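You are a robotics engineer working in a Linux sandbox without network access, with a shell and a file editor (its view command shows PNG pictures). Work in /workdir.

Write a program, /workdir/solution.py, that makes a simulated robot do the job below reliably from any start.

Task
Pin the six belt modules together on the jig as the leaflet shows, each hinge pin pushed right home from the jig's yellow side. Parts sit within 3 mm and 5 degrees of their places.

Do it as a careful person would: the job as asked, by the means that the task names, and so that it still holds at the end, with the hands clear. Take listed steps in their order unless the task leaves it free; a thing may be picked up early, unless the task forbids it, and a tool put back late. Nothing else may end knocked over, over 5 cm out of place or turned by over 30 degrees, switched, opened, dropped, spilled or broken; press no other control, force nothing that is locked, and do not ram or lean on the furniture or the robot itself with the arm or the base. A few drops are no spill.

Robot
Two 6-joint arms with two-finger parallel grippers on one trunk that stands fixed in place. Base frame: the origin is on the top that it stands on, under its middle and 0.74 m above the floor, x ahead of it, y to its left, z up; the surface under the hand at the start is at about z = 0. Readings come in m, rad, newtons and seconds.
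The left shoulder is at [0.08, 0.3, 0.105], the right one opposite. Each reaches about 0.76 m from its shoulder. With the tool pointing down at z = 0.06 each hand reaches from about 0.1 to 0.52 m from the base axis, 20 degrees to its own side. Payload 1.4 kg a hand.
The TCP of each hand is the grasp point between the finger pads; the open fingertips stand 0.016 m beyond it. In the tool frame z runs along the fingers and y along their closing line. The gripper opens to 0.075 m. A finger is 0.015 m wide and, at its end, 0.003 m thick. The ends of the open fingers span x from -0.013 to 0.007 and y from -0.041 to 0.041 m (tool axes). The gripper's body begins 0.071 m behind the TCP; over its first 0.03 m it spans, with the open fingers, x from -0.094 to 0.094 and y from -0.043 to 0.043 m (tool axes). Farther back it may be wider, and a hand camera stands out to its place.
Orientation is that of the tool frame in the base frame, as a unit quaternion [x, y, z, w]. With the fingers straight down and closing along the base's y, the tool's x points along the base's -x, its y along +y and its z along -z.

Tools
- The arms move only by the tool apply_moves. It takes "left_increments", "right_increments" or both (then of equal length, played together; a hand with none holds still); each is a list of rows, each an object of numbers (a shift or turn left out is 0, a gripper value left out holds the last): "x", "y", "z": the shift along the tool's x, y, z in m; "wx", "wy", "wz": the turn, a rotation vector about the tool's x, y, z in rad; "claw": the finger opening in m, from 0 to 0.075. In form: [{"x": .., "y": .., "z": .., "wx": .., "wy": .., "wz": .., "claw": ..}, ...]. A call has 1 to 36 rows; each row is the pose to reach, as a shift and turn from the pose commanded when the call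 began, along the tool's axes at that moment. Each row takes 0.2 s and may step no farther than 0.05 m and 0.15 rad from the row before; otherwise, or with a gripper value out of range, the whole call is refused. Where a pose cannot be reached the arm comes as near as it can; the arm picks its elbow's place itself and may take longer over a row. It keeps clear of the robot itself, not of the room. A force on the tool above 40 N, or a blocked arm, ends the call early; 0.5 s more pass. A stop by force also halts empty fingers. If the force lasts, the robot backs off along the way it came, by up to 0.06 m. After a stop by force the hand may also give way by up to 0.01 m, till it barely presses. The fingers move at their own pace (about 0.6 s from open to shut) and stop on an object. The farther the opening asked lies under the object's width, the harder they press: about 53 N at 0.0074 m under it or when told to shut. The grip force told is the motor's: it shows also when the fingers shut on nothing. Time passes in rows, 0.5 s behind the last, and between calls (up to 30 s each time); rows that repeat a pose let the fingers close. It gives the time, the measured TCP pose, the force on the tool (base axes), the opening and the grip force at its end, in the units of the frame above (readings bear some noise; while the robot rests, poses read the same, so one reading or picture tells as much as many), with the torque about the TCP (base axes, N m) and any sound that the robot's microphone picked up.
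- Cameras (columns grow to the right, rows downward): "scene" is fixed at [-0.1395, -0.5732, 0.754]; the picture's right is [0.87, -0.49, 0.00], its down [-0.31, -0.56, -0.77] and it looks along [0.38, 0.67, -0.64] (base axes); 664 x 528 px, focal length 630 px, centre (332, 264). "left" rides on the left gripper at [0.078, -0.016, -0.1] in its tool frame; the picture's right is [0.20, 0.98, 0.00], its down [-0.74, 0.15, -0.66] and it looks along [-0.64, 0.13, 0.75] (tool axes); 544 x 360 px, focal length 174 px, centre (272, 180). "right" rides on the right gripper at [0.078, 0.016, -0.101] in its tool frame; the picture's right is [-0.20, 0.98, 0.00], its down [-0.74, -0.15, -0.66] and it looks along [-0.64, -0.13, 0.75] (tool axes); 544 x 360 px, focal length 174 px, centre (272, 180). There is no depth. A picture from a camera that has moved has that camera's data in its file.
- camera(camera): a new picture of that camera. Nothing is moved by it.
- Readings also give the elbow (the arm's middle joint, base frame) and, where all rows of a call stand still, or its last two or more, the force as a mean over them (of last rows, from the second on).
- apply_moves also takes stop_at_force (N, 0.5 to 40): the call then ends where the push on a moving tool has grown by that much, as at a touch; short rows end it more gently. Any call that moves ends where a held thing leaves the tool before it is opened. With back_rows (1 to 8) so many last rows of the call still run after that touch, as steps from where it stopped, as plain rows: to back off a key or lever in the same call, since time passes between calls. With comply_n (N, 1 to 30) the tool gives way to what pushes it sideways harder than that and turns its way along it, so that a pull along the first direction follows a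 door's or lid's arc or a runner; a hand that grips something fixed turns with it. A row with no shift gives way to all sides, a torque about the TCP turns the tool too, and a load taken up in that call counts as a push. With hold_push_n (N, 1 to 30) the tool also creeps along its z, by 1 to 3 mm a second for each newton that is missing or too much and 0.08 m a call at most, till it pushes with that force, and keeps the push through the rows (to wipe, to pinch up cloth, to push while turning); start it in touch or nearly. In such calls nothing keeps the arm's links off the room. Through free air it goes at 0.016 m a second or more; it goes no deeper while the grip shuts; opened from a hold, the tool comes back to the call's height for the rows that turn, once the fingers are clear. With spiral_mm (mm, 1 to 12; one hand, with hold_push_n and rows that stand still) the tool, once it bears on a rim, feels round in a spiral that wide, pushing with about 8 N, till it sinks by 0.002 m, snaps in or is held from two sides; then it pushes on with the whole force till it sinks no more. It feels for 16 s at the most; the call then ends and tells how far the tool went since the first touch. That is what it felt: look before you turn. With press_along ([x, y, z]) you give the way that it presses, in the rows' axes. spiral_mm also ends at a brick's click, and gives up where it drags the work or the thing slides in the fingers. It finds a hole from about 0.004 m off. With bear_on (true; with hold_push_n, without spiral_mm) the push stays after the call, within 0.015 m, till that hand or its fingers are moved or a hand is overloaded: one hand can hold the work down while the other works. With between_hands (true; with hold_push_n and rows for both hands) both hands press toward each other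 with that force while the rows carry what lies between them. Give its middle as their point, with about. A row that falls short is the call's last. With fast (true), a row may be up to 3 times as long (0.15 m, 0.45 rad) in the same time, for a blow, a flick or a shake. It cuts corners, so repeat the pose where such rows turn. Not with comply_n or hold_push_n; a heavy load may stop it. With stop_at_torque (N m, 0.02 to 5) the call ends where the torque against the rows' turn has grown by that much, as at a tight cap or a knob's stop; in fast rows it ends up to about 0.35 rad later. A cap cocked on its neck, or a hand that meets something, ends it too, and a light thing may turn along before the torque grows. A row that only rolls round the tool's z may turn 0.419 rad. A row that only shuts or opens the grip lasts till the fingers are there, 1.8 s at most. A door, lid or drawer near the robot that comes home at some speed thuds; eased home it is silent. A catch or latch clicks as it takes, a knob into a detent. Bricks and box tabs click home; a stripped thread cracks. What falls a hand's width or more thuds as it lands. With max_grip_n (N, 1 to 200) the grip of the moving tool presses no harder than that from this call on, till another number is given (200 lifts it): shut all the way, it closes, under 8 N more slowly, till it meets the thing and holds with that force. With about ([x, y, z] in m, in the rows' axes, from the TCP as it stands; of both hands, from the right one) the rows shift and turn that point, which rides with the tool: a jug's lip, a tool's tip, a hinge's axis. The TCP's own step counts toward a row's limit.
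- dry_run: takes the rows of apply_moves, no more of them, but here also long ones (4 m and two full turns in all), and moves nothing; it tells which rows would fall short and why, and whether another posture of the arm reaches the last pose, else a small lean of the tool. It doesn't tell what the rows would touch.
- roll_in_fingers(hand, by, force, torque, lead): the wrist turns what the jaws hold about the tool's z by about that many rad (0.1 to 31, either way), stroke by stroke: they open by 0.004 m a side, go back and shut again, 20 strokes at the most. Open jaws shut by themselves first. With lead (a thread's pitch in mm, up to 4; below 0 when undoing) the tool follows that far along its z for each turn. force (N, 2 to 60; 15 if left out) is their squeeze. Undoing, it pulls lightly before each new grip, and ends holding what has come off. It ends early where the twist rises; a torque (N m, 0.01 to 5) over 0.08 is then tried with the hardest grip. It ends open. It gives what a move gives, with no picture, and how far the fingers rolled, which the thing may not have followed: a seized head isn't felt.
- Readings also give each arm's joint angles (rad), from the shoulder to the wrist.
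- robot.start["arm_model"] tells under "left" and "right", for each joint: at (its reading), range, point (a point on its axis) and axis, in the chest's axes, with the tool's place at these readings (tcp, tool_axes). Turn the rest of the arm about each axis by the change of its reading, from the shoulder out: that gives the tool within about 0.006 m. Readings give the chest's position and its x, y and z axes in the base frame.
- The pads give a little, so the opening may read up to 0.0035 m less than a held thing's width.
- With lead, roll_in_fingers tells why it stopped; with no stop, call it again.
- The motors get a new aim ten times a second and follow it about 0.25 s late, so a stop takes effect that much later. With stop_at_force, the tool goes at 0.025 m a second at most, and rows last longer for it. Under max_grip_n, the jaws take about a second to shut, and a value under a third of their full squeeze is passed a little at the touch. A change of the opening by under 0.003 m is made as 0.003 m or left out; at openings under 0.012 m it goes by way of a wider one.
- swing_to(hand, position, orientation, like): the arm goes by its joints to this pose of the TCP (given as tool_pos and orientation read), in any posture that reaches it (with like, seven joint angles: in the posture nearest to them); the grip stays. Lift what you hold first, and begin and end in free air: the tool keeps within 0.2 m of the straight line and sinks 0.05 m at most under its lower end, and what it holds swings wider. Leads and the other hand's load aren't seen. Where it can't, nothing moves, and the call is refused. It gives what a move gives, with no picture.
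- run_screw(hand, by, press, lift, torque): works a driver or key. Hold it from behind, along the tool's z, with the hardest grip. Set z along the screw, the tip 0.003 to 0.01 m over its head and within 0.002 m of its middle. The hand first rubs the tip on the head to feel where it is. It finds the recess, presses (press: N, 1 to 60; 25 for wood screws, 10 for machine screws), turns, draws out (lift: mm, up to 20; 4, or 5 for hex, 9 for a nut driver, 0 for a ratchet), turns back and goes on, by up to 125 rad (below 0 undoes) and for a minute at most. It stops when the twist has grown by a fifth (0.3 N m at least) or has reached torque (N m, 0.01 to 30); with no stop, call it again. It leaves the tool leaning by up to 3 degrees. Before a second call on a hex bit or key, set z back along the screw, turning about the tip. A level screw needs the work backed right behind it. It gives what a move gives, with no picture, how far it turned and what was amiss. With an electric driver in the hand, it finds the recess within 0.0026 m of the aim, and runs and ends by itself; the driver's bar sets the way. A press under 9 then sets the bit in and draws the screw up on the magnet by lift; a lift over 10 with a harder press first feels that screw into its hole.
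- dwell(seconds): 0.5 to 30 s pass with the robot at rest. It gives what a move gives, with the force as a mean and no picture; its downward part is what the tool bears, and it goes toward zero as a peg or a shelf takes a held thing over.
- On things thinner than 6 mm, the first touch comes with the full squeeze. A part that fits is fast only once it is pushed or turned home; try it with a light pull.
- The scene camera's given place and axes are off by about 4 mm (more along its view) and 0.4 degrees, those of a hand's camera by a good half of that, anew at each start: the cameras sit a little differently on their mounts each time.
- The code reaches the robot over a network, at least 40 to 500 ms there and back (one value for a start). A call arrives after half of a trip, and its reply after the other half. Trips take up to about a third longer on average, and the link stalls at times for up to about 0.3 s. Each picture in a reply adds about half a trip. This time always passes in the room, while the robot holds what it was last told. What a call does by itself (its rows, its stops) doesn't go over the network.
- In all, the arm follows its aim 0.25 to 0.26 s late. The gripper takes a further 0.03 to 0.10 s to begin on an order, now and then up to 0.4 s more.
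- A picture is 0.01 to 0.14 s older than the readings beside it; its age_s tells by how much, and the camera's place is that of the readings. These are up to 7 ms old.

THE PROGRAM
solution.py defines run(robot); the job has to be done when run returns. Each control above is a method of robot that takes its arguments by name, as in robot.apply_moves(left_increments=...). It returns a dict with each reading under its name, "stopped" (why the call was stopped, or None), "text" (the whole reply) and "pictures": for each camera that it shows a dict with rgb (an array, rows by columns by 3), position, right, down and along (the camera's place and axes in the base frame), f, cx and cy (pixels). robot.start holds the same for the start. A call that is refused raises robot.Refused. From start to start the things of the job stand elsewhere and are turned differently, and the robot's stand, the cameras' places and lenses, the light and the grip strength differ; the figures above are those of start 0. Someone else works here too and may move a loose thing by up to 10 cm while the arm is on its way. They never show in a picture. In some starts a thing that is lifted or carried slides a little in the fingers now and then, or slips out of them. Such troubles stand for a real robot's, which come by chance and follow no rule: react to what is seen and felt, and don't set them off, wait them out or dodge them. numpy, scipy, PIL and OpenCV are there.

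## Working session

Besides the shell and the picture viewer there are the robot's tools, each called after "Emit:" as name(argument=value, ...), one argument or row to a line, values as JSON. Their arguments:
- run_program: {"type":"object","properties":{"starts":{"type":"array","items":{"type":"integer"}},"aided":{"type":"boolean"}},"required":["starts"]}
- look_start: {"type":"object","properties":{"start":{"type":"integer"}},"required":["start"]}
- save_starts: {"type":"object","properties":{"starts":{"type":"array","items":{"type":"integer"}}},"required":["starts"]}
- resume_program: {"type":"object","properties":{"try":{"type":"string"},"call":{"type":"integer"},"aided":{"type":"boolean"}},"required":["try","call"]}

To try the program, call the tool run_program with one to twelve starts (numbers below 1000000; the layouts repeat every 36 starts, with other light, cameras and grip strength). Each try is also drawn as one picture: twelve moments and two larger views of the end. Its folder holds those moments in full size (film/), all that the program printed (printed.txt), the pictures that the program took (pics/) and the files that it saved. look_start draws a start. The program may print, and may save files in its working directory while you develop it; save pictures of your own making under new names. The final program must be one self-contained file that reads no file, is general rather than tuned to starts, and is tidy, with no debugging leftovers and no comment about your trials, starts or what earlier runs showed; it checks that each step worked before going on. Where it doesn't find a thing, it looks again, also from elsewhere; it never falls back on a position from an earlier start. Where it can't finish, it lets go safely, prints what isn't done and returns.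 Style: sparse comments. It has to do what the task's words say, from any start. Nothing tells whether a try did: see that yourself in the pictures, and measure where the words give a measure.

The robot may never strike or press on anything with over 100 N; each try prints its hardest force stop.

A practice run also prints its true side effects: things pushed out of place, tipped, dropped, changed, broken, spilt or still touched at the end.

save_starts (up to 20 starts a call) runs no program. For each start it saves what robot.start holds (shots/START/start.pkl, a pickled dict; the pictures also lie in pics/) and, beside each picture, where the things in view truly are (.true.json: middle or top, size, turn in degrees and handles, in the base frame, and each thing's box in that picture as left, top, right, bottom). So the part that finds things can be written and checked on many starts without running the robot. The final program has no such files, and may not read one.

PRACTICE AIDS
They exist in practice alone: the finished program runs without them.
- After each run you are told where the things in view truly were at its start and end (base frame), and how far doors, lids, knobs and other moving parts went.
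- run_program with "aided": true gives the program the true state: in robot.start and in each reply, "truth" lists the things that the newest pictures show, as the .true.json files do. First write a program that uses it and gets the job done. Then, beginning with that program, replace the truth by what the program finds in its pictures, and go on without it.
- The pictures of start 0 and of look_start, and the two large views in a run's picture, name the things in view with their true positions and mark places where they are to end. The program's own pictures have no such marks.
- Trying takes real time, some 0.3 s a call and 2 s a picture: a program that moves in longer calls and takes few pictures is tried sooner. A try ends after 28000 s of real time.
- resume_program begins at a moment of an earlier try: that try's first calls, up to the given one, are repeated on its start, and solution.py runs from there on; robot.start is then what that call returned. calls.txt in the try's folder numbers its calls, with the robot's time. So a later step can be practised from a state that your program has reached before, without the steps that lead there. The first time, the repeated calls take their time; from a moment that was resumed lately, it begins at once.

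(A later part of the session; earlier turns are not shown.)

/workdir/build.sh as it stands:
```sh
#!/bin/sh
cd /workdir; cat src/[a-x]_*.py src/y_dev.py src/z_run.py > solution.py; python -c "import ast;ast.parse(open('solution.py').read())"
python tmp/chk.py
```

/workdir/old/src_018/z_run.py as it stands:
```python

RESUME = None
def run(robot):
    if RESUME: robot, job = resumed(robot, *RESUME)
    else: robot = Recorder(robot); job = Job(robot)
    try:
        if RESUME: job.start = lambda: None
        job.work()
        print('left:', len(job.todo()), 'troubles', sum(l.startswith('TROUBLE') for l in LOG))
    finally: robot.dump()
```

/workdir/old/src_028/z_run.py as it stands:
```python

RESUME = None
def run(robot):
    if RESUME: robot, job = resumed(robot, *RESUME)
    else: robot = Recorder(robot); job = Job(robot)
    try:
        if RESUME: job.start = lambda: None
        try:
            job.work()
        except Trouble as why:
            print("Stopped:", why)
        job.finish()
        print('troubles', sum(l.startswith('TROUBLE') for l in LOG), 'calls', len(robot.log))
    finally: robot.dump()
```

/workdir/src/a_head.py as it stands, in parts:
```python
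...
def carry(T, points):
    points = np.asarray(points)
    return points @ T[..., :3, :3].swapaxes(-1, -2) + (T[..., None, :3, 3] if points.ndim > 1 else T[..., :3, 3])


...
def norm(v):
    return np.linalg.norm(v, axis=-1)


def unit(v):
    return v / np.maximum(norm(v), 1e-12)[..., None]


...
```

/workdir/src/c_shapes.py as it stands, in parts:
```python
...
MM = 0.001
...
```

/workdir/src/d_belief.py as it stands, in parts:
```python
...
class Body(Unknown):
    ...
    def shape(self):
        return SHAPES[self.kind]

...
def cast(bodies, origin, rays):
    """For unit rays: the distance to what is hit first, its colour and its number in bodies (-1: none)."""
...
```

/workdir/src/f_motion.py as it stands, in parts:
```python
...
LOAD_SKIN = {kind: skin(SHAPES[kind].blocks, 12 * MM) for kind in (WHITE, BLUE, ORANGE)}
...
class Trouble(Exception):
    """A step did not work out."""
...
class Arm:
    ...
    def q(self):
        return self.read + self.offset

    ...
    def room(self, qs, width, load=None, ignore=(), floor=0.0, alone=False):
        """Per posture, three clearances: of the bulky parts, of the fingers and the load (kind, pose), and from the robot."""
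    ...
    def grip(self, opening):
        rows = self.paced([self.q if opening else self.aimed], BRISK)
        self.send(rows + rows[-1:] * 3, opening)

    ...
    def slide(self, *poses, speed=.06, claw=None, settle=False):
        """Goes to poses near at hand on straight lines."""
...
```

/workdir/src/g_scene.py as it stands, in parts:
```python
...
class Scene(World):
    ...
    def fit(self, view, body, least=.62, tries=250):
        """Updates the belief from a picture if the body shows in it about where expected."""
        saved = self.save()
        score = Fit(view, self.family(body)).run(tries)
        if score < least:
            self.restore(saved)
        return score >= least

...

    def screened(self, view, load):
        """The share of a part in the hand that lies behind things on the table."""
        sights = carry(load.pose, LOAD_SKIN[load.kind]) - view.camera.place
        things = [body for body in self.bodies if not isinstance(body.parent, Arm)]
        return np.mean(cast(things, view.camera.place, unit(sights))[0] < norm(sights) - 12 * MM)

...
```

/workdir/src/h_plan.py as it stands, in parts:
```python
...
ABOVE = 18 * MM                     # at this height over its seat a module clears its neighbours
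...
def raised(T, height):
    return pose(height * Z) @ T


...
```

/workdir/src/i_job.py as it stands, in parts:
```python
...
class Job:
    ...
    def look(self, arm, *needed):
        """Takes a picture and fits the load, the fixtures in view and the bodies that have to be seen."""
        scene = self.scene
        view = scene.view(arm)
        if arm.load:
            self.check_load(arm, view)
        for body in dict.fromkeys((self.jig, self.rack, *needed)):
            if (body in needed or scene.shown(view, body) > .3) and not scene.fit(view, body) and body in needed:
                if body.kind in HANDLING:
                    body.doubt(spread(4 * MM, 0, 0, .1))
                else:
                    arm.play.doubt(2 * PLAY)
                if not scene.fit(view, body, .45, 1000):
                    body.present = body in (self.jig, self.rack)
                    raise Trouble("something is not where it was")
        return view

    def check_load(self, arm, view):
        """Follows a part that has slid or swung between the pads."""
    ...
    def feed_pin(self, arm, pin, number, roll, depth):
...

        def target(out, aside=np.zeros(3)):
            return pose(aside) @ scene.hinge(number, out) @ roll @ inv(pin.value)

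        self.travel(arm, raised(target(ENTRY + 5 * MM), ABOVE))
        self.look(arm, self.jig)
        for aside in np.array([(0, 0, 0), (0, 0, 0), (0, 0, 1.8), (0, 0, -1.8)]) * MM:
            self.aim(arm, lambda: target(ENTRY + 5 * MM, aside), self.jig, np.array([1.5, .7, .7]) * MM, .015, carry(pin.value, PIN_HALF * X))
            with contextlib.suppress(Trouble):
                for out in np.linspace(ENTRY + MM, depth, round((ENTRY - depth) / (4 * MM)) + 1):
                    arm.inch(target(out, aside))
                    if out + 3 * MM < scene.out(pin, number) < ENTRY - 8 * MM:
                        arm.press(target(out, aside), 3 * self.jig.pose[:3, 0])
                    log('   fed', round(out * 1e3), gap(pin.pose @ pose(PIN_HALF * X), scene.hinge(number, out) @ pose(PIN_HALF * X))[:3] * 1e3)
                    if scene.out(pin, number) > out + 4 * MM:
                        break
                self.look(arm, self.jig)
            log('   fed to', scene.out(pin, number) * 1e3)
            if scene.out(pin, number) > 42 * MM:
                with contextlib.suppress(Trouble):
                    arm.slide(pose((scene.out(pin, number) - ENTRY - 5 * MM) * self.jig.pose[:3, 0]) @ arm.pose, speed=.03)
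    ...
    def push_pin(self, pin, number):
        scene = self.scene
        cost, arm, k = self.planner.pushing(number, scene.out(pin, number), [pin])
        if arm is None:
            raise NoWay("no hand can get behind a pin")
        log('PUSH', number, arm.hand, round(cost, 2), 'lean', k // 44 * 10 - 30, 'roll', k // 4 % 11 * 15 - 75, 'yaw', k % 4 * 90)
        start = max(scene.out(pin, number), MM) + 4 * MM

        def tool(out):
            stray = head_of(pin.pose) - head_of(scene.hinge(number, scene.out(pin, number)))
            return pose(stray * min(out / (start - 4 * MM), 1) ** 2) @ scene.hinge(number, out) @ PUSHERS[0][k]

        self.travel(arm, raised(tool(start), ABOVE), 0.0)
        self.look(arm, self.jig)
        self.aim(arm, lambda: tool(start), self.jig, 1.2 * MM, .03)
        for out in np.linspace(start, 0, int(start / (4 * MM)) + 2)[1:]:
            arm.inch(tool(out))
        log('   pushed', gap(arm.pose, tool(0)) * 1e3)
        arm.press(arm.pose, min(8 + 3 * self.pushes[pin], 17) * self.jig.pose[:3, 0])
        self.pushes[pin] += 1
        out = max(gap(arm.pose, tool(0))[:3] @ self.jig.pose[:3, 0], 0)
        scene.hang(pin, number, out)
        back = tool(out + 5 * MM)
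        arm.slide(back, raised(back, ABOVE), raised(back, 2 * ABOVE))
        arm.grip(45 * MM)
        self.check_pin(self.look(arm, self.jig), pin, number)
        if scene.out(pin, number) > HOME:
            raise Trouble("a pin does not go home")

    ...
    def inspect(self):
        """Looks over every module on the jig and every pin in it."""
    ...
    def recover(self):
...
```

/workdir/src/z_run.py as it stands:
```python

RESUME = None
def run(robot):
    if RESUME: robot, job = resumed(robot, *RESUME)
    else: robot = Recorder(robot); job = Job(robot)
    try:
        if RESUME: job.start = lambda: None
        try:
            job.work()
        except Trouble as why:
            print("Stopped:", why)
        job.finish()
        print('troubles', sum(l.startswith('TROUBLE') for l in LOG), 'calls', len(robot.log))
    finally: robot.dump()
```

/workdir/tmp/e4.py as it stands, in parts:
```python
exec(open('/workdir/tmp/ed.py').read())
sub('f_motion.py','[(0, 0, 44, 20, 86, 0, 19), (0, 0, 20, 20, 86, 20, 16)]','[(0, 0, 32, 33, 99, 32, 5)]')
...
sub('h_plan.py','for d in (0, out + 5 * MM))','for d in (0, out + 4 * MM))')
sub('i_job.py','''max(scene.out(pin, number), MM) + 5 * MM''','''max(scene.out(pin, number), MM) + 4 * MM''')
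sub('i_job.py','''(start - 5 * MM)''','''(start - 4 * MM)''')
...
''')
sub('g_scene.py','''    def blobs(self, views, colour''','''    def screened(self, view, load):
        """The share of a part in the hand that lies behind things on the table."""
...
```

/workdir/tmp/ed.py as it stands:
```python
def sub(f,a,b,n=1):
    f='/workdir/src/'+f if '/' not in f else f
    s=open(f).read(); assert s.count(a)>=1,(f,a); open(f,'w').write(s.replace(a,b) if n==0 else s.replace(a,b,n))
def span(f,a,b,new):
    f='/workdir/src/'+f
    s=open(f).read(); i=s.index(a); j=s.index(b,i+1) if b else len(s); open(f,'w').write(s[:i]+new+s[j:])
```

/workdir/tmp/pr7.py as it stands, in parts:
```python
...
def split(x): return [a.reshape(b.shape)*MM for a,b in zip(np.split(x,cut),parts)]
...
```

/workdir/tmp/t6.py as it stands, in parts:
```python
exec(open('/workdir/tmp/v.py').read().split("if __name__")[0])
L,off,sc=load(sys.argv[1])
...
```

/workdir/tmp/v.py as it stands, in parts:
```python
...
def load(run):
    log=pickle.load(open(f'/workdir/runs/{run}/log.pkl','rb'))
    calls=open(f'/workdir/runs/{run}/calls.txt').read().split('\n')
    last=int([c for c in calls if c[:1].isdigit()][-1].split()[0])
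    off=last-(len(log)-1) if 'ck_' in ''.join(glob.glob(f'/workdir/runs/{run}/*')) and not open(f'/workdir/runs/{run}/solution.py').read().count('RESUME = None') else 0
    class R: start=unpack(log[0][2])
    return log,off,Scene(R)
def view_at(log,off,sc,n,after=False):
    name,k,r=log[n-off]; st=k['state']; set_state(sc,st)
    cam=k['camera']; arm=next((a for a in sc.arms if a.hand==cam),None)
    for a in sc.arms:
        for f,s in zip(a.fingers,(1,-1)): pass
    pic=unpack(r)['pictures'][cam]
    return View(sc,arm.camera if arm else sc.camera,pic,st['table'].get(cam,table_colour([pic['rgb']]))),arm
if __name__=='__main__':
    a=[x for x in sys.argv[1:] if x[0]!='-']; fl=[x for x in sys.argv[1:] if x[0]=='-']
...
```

View /workdir/tmp/a.png

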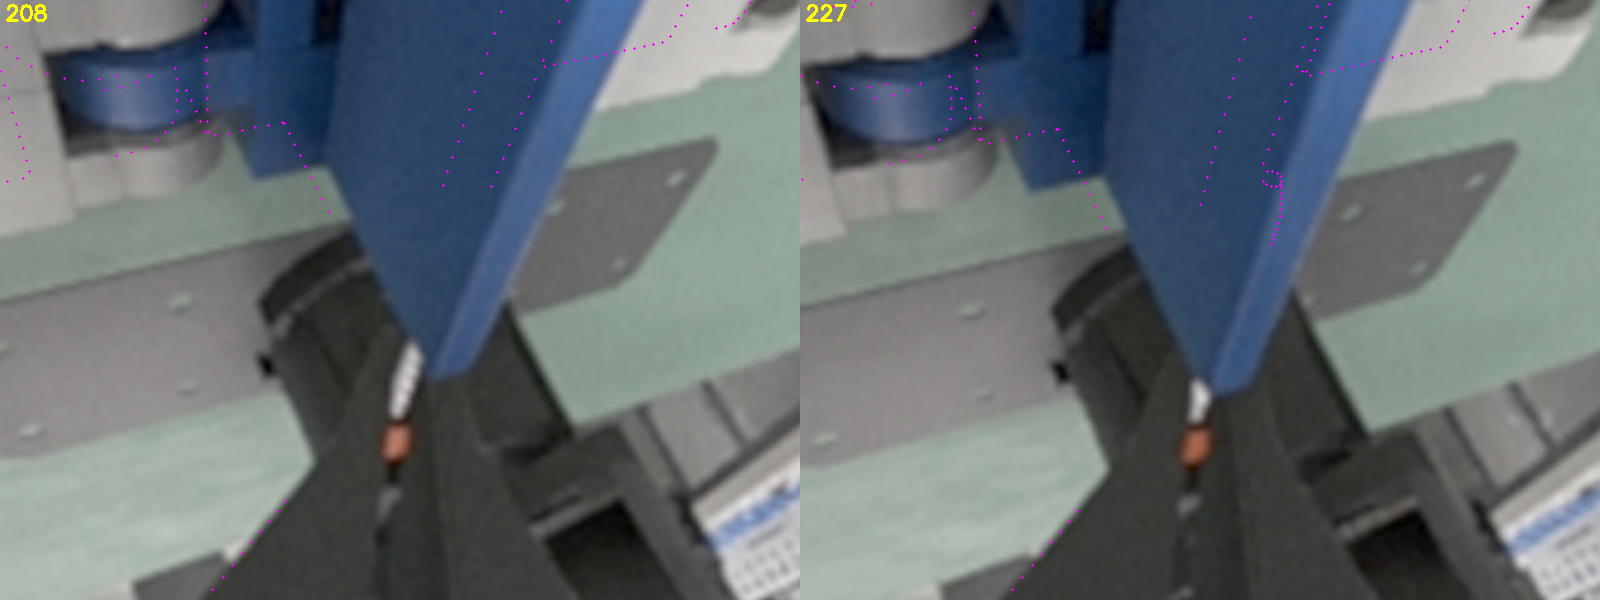

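```bash
cd /workdir && export OMP_NUM_THREADS=1 && sed -n 243,256p runs/032_start219/log.txt | cut -c1-200; cat > tmp/q1.py <<'E'
exec(open('/workdir/tmp/v.py').read().split("if __name__")[0])
import sys
L,off,sc=load(sys.argv[1])
log=print
for n in map(int,sys.argv[2:]):
    v,arm=view_at(L,off,sc,n)
    ld=arm.load
    def rep():
        sights = carry(ld.pose, ld.shape.points[::5]) - v.camera.place
        things = [b for b in sc.bodies if not isinstance(b.parent, Arm)]
        d=cast(things, v.camera.place, unit(sights))[0]
        print(n,'screened',sc.screened(v,ld),np.mean(d<norm(sights)-12*MM),'cam',v.camera.place*1e3,'room',arm.room(arm.q[None],arm.width)[:,0]*1e3)
    rep()
    print(sc.fit(v,sc.jig),arm.play.value*1e3); rep()
E
python tmp/q1.py 032_start219 208 227
```

```text
      [203] rack FAIL e0.00 c0.00 n0 [0. 0. 0. 0. 0. 0.]
      [203] 4 FAIL e0.43 c0.76 n173 [ 0.  -0.   0.   0.   0.1  0. ]
      [203] 4 ok e0.45 c0.77 n174 [ 0.  -0.   0.  -0.   0.1 -0. ]
   at part [-0.8 -0.3 -0.1  2.  -0.2 -6.1]
   width 0.0046
      [206] 4 ok e0.61 c0.84 n81 
   load True 0.98
      [206] jig ok e0.73 c0.89 n1618 [-0.6  0.5  0.8 -0.7  2.8 -1.8]
      [206] rack FAIL e0.00 c0.50 n0 [0. 0. 0. 0. 0. 0.]
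      [208] 4 FAIL e0.00 c0.01 n0 
   load False 0.0
   swung False [0. 0. 0. 0. 0. 0.]
TROUBLE pin 5 is not home a part is not in the fingers as it was
CHECKPOINT pin 5 is not home 209
208 screened 0.25 0.3471502590673575 cam [ 255.6 -222.4  113.1] room [35.4 29.2 14.4]
True [-1.4  3.6  2.   6.1 11.6 -1.8]
208 screened 0.25 0.49222797927461137 cam [ 257.7 -220.   110.2] room [35.8 25.6 14.4]
227 screened 0.0 0.10362694300518134 cam [ 256.3 -225.1  114.4] room [35.1 28.6 15.8]
True [ 0.4  6.6  2.6  5.4  9.3 -2.4]
227 screened 0.5 0.6528497409326425 cam [ 257.2 -223.8  109.4] room [32.9 25.2 15.8]
```

```bash
cd /workdir && export OMP_NUM_THREADS=1 && cat > tmp/e1.py <<'E'
exec(open('/workdir/tmp/ed.py').read())
sub('g_scene.py',"sights = carry(load.pose, LOAD_SKIN[load.kind]) - view.camera.place","sights = carry(load.pose, load.shape.points[::5]) - view.camera.place")
sub('i_job.py','''        """Takes a picture and fits the load, the fixtures in view and the bodies that have to be seen."""
        scene = self.scene
        view = scene.view(arm)
        if arm.load:
            self.check_load(arm, view)
        for body''','''        """Takes a picture and fits the fixtures in view, the bodies that have to be seen and the load."""
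        scene = self.scene
        view = scene.view(arm)
        for body''')
sub('i_job.py','''                    raise Trouble("something is not where it was")
        return view''','''                    raise Trouble("something is not where it was")
        if arm.load:
            self.check_load(arm, view)
        return view''')
sub('z_run.py',"RESUME = None","RESUME = ('032_start219', '191')")
E
python tmp/e1.py && ./build.sh
```

```text
(no output)
```

Emit:
resume_program(
  try="032_start219",
  call=191,
  aided=true,
)

```text
start 219: the program ran to its end; ended at 963 s after 247 calls; force stops 0; side effects: none; picture: runs/033_start219/film.png
truly, at the start (base frame, m): belt module middle [0.115, -0.134, 0.008], turned -116.0 degrees; flight module middle [0.253, 0.104, 0.022], turned -89.0 degrees; belt module middle [0.304, -0.12, 0.008], turned -137.0 degrees; belt module middle [0.273, -0.01, 0.008], turned -171.0 degrees; flight module middle [0.135, 0.163, 0.022], turned 179.0 degrees; belt module middle [0.368, 0.107, 0.008], turned 17.0 degrees; hinge pin middle [0.217, -0.403, 0.021], turned -90.0 degrees; hinge pin middle [0.217, -0.448, 0.021], turned -90.0 degrees; hinge pin middle [0.217, -0.489, 0.021], turned -90.0 degrees; hinge pin middle [0.217, -0.534, 0.021], turned -90.0 degrees; hinge pin middle [0.217, -0.575, 0.021], turned -90.0 degrees; leaflet middle [0.503, -0.192, 0.133], turned -86.0 degrees
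truly, at the end (base frame, m): belt module middle [0.205, -0.295, 0.044], turned 89.0 degrees; flight module middle [0.205, -0.143, 0.058], turned -89.0 degrees; belt module middle [0.205, -0.105, 0.044], turned -88.0 degrees; belt module middle [0.205, -0.181, 0.044], turned -90.0 degrees; flight module middle [0.205, -0.257, 0.058], turned -91.0 degrees; belt module middle [0.205, -0.219, 0.044], turned 89.0 degrees; hinge pin middle [0.2, -0.124, 0.044], turned -89.0 degrees; hinge pin middle [0.2, -0.162, 0.044], turned -90.0 degrees; hinge pin middle [0.199, -0.238, 0.044], turned -91.0 degrees; hinge pin middle [0.199, -0.276, 0.044], turned -91.0 degrees
The belt is pinned.
troubles 1 calls 248
```

```bash
cd /workdir && export OMP_NUM_THREADS=1 && sed -i "s/^RESUME = .*/RESUME = None/" src/z_run.py && ./build.sh; grep -v "^      \[.* ok" runs/033_start219/log.txt | cut -c1-200 | head -80
```

```text
CHECKPOINT pin 5 is not home 191
PLAN 4 [299.9 -76.6   4.5] left 14.94 turn 3 grip 71 variant 34 rest None []
      [196] rack FAIL e0.00 c0.50 n0 [0. 0. 0. 0. 0. 0.]
      [198] rack FAIL e0.00 c0.00 n0 [0. 0. 0. 0. 0. 0.]
   miss [ 0.6  0.9  0.5 -2.2  0.7  5.2]
      [201] rack FAIL e0.00 c0.00 n0 [0. 0. 0. 0. 0. 0.]
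      [201] 4 FAIL e0.49 c0.74 n171 [ 0. -0.  0. -0.  0. -0.]
   at part [ 0.5  0.9 -0.2 -2.2  0.2  7.6]
   width 0.0046
      [204] rack FAIL e0.00 c0.40 n0 [0. 0. 0. 0. 0. 0.]
   load True 0.47
      [208] jig FAIL e0.37 c0.88 n1332 [ 1.1 -0.6 -0.9  0.  -1.4 -1.1]
   miss [-0.3 -1.9 -2.  -1.5 -4.2  0.8]
      [210] jig FAIL e0.34 c0.82 n1308 [-0.2  1.8 -0.2 -1.5 -0.7  0.2]
   miss [ 0.3  0.7  3.4 -5.4  8.9  2.6]
   miss [ 0.2 -0.2  1.9 -1.8 -3.   1.4]
   miss [ 0.4  0.  -1.3 -0.7  1.9 -2.5]
   miss [-0.5 -0.6  1.7 -2.8  1.3 -3. ]
   miss [ 0.7 -0.3 -2.6  1.5  1.3  0.7]
   fed 57 [ 0.4 -0.8 -0.5]
   fed 53 [-0.6  1.  -0.6]
   fed 49 [-0.2  0.3 -0.6]
   fed 46 [ 0.7 -0.5 -0.4]
   fed 42 [ 0.1  1.1 -0. ]
   fed 38 [ 1.   1.  -0.2]
   fed 34 [-2.4 -0.4 -0.6]
   fed to 32.79260472266996
      [229] 4 FAIL e0.00 c0.50 n0 
   pin out 32.793837276263446 None [ 0.   0.  -2.3]
PUSH 4 left 6.79 lean 0 roll -30 yaw 270
   miss [-1.5  0.2 -3.8 12.3  0.4  5.3]
   miss [-0.5 -0.5 -2.7  6.6 -0.2 -0.7]
   miss [ 0.2  0.4 -1.3  1.9 -3.7  3.1]
   miss [-0.4 -0.6  0.5  2.2  0.8 -0.4]
   pushed [-1.5  0.4 -1.5  0.4  7.9  2.6]
TROUBLE pin 5 is not home the left arm cannot reach that far
CHECKPOINT pin 4 is not home 251
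PLAN 4 [ 228.  -485.9   20.7] right 7.2 turn 3 grip 42 variant 34 rest None []
   miss [-0.6 -0.3 -0.  -1.6  0.8 -3.7]
   at part [-0.1 -0.5  0.5 -0.7  1.5  3.7]
   width 0.0046
   load True 0.19
   load True 0.18
   load True 0.47
   miss [ 0.1 -0.4 -0.3 -4.8  3.4 -2. ]
   fed 57 [0.4 0.2 0.3]
   fed 53 [ 0.5 -0.8 -0. ]
   fed 49 [0.8 1.1 0.6]
   fed 46 [-0.2  0.7  0.1]
   fed 42 [-0.9  0.4  0.4]
   fed 38 [-0.3 -0.2 -0.2]
   fed 34 [-1.1  0.   0.3]
   load True 0.35
   fed to 32.373888320716695
   pin out 32.39991538346326 0.9921671 [ 0.1  0.2 -2.5]
PUSH 3 right 2.57 lean -20 roll 0 yaw 90
   miss [ 0.1 -0.6  0.2  3.  -0.4 -0.8]
   pushed [  4.6   0.3  -2.    1.6 -20.5   4.9]
   pin out -0.34129164368443266 0.98385215 [ 0.  -0.  -0.2]
CHECKPOINT pin 3 is not home 297
PLAN 4 [ 228.5 -530.    20.7] right 4.78 turn 3 grip 41 variant 20 rest None []
   miss [ 0.   0.2 -0.4  0.3  0.7  1.8]
   at part [ 0.6 -0.   0.1 -2.5  1.7 -0.3]
   width 0.0046
   load True 0.18
   load True 0.23
   load True 0.22
   miss [-0.1 -0.1  0.   2.1  1.7 -2.5]
   fed 57 [ 0.2 -0.6  0. ]
   fed 53 [ 0.6 -0.7  0.6]
   fed 49 [0.2 0.8 0. ]
   fed 45 [ 0.3 -0.8 -0.9]
   fed 41 [-0.  -0.4 -0.2]
   fed 37 [-0.4  0.  -0.2]
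   fed 33 [-0.8 -0.1 -0.2]
   fed 29 [ 0.7 -0.5  0. ]
   load True 0.19
   fed to 29.399056914893972
   pin out 29.291413364272017 0.99925524 [ 0.   0.  -1.9]
PUSH 2 right 1.84 lean -10 roll 0 yaw 90
```

View /workdir/runs/033_start219/film.png

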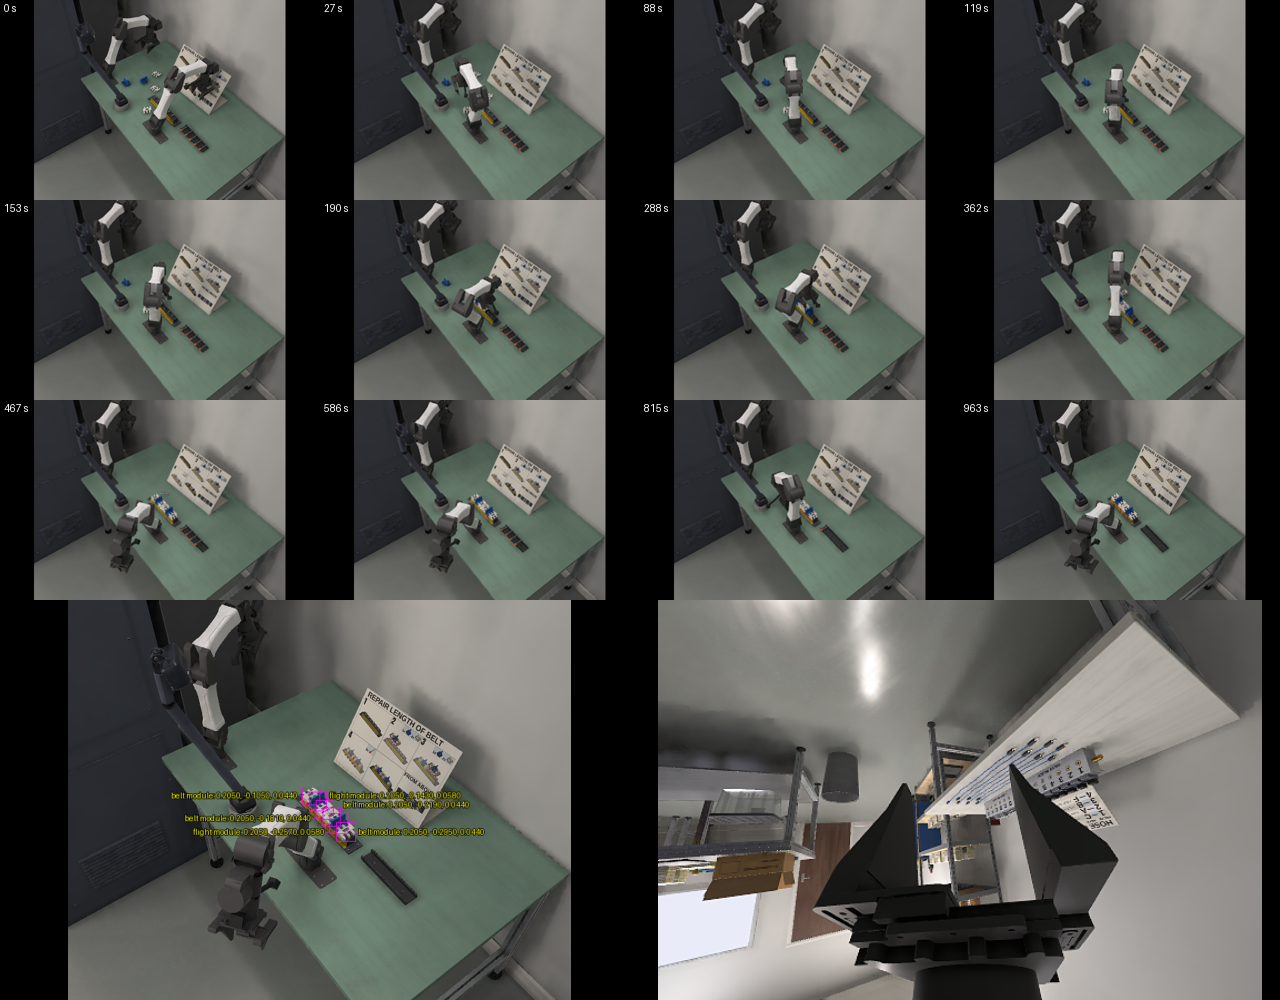

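```bash
cd /workdir && export OMP_NUM_THREADS=1 && grep -n "\[2[0-4][0-9]\]\|miss" runs/033_start219/log.txt | head -50 | cut -c1-150; python tmp/v.py 033_start219 210 214 218 235 -f
```

```text
9:   miss [ 0.6  0.9  0.5 -2.2  0.7  5.2]
10:      [201] jig ok e0.66 c0.92 n1066 [ 0.8 -1.  -0.2  0.4 -0.2  0.3]
11:      [201] rack FAIL e0.00 c0.00 n0 [0. 0. 0. 0. 0. 0.]
12:      [201] 4 FAIL e0.49 c0.74 n171 [ 0. -0.  0. -0.  0. -0.]
13:      [201] 4 ok e0.50 c0.75 n173 [ 0.  -0.   0.  -0.   0.1 -0. ]
16:      [204] jig ok e0.76 c0.89 n1693 [-0.2  0.4  1.1 -0.4  2.1 -2.5]
17:      [204] rack FAIL e0.00 c0.40 n0 [0. 0. 0. 0. 0. 0.]
18:      [204] 4 ok e0.43 c0.84 n80 
20:      [206] jig ok e0.65 c0.91 n1564 [-1.6  4.2  2.3  5.6 10.4 -2.2]
21:      [206] rack ok e0.68 c0.91 n1000 [ 0.1 -0.1 -0.2  0.9 -0.5 -1.8]
22:      [208] jig FAIL e0.37 c0.88 n1332 [ 1.1 -0.6 -0.9  0.  -1.4 -1.1]
23:      [208] jig ok e0.25 c0.86 n1354 [-0.6 -4.4  0.6  7.1 -2.5 -2.3]
24:      [208] rack ok e0.62 c0.93 n940 [-1.5 -2.   3.2 -1.3 -5.3 -3.1]
25:   miss [-0.3 -1.9 -2.  -1.5 -4.2  0.8]
26:      [210] jig FAIL e0.34 c0.82 n1308 [-0.2  1.8 -0.2 -1.5 -0.7  0.2]
27:      [210] jig ok e0.51 c0.82 n1314 [  3.4   9.9 -11.2   6.9   9.7  -4.2]
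28:      [210] rack ok e0.66 c0.92 n944 [ 0.  -2.   4.2 -5.1  0.1  2.2]
29:   miss [ 0.3  0.7  3.4 -5.4  8.9  2.6]
30:      [212] jig ok e0.55 c0.81 n1320 [ 0.1  0.5 -0.1 -0.4  0.   0.2]
31:      [212] rack ok e0.67 c0.90 n934 [ 0.2  0.1 -0.2  0.   0.8  0.2]
32:   miss [ 0.2 -0.2  1.9 -1.8 -3.   1.4]
33:      [214] jig ok e0.60 c0.84 n1345 [ 0.2 -0.5 -0.  -0.5  0.5 -0.3]
34:      [214] rack ok e0.67 c0.90 n957 [ 0.  -0.1  0.2 -0.1  0.1 -0. ]
35:   miss [ 0.4  0.  -1.3 -0.7  1.9 -2.5]
36:      [216] jig ok e0.59 c0.87 n1348 [ 0.6  0.6  0.3 -0.1 -0.6  0.1]
37:      [216] rack ok e0.68 c0.90 n959 [ 0.  -0.   0.1 -0.1  0.2  0. ]
38:   miss [-0.5 -0.6  1.7 -2.8  1.3 -3. ]
39:      [218] jig ok e0.59 c0.89 n1348 [ 0.2 -0.4 -0.2 -0.4  0.2 -0.1]
40:      [218] rack ok e0.69 c0.92 n937 [ 0.   0.  -0.  -0.   0.2  0.2]
41:   miss [ 0.7 -0.3 -2.6  1.5  1.3  0.7]
49:      [226] jig ok e0.56 c0.77 n2389 [ 2.  -0.1 -0.5 -0.9  1.2  1.5]
50:      [226] rack ok e0.71 c0.89 n1531 [ 0.3  0.1 -0.1  0.1  1.  -0.5]
52:      [229] jig ok e0.68 c0.89 n2283 [ 0.8  1.2  0.3 -0.8  0.8  3. ]
53:      [229] rack ok e0.72 c0.92 n1315 [-0.2 -0.3  0.4  0.1 -0.7 -0.7]
54:      [229] 4 FAIL e0.00 c0.50 n0 
57:      [232] jig ok e0.77 c0.93 n2307 [-1.   4.7  2.2  1.2  7.  -7.8]
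58:      [232] rack ok e0.73 c0.90 n379 [ 0.3  1.  -0.6  0.9  1.1  0.4]
59:      [234] jig ok e0.79 c0.88 n2277 [-0.2  0.7  0.5  1.4  1.  -0.9]
60:      [234] rack ok e0.66 c0.86 n293 [ 0.1  0.4 -0.6  0.6  0.5  0.2]
61:   miss [-1.5  0.2 -3.8 12.3  0.4  5.3]
62:      [236] jig ok e0.80 c0.87 n2282 [-0.2  0.1 -0.3 -0.   0.4 -0.2]
63:      [236] rack ok e0.68 c0.88 n284 [ 0.1  0.2 -0.3  0.3  0.2  0.1]
64:   miss [-0.5 -0.5 -2.7  6.6 -0.2 -0.7]
65:      [238] jig ok e0.81 c0.85 n2262 [ 0.3  0.8  0.  -1.2 -0.2 -1. ]
66:      [238] rack ok e0.65 c0.87 n281 [ 0.1  0.2 -0.2  0.3  0.3  0.1]
67:   miss [ 0.2  0.4 -1.3  1.9 -3.7  3.1]
68:      [240] jig ok e0.81 c0.89 n2272 [-0.5  0.5  0.3 -0.   0.8 -0.2]
69:      [240] rack ok e0.67 c0.88 n252 [ 0.   0.1 -0.2  0.2  0.2  0. ]
70:   miss [-0.4 -0.6  0.5  2.2  0.8 -0.4]
77:   miss [-0.6 -0.3 -0.  -1.6  0.8 -3.7]Traceback (most recent call last):
  File "/workdir/tmp/v.py", line 22, in <module>
    v,arm=view_at(log,off,sc,n)
          ~~~~~~~^^^^^^^^^^^^^^
  File "/workdir/tmp/v.py", line 12, in view_at
    name,k,r=log[n-off]; st=k['state']; set_state(sc,st)
                            ~^^^^^^^^^
KeyError: 'state'
```

View /workdir/tmp/a.png

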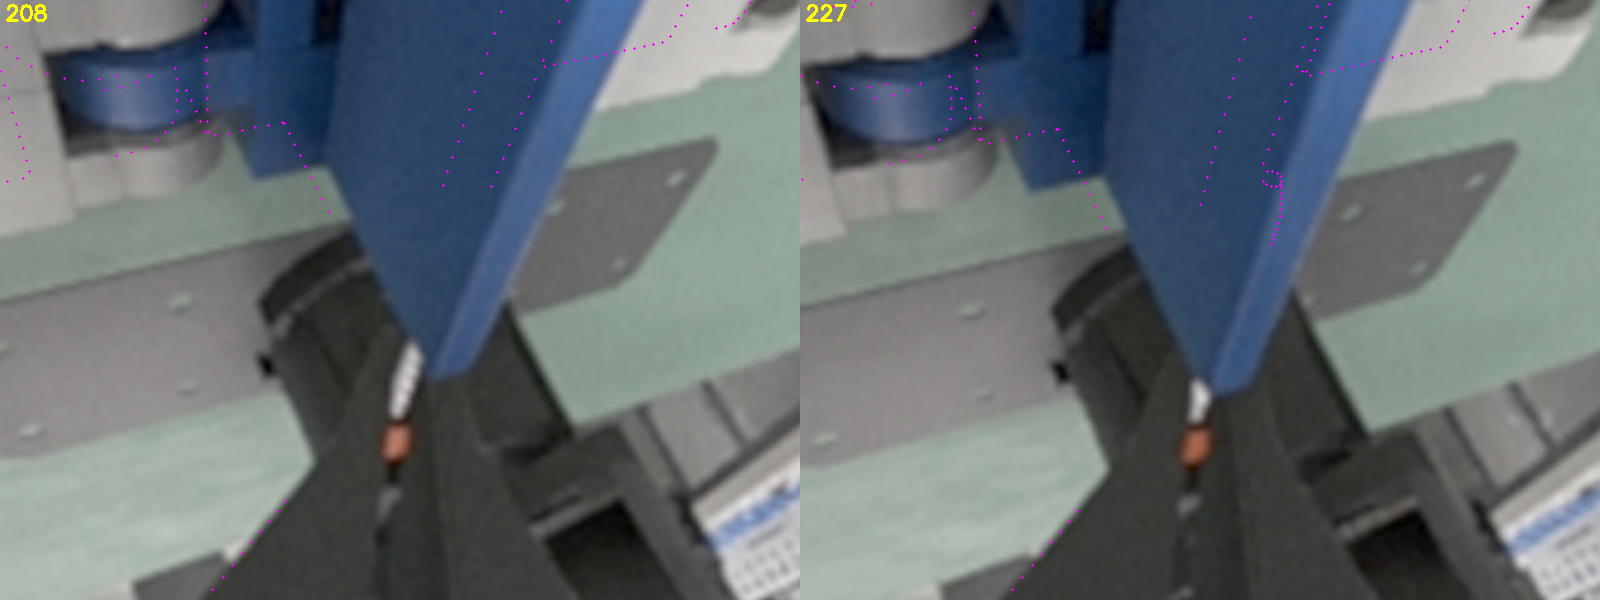

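```bash
cd /workdir && export OMP_NUM_THREADS=1 && python tmp/v.py 033_start219 208 210 218 226 -f
```

```text
(no output)
```

View /workdir/tmp/a.png

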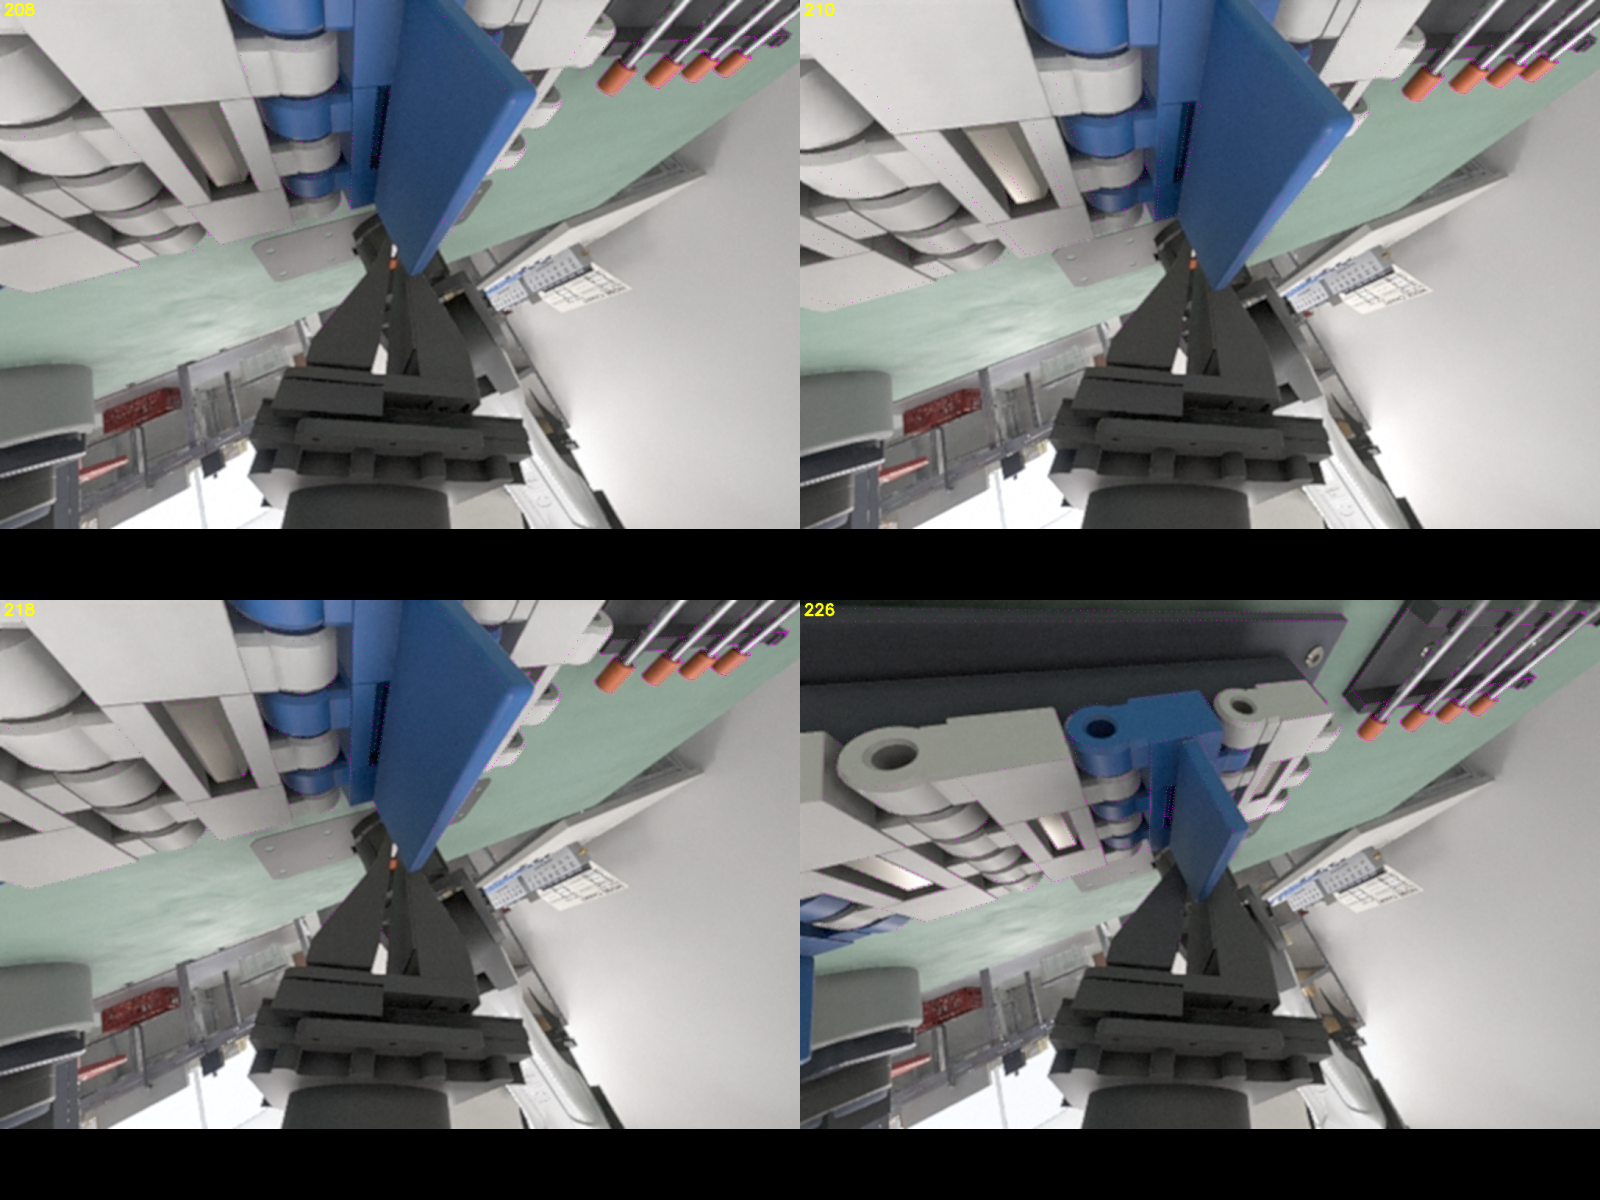

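```bash
cd /workdir && export OMP_NUM_THREADS=1 && cat > tmp/e1.py <<'E'
exec(open('/workdir/tmp/ed.py').read())
sub('i_job.py','''        arm.slide(back, raised(back, ABOVE), raised(back, 2 * ABOVE))
        arm.grip(45 * MM)
''','''        arm.slide(back, raised(back, ABOVE))
        with contextlib.suppress(Trouble):
            arm.slide(raised(back, 2 * ABOVE))
            arm.grip(45 * MM)
''')
sub('i_job.py','''                with contextlib.suppress(Trouble):
                    self.recover()
''','''                with contextlib.suppress(Trouble):
                    self.recover()
                    if failures[name] == 3:
                        self.inspect()
''')
E
python tmp/e1.py && ./build.sh
```

```text
(no output)
```

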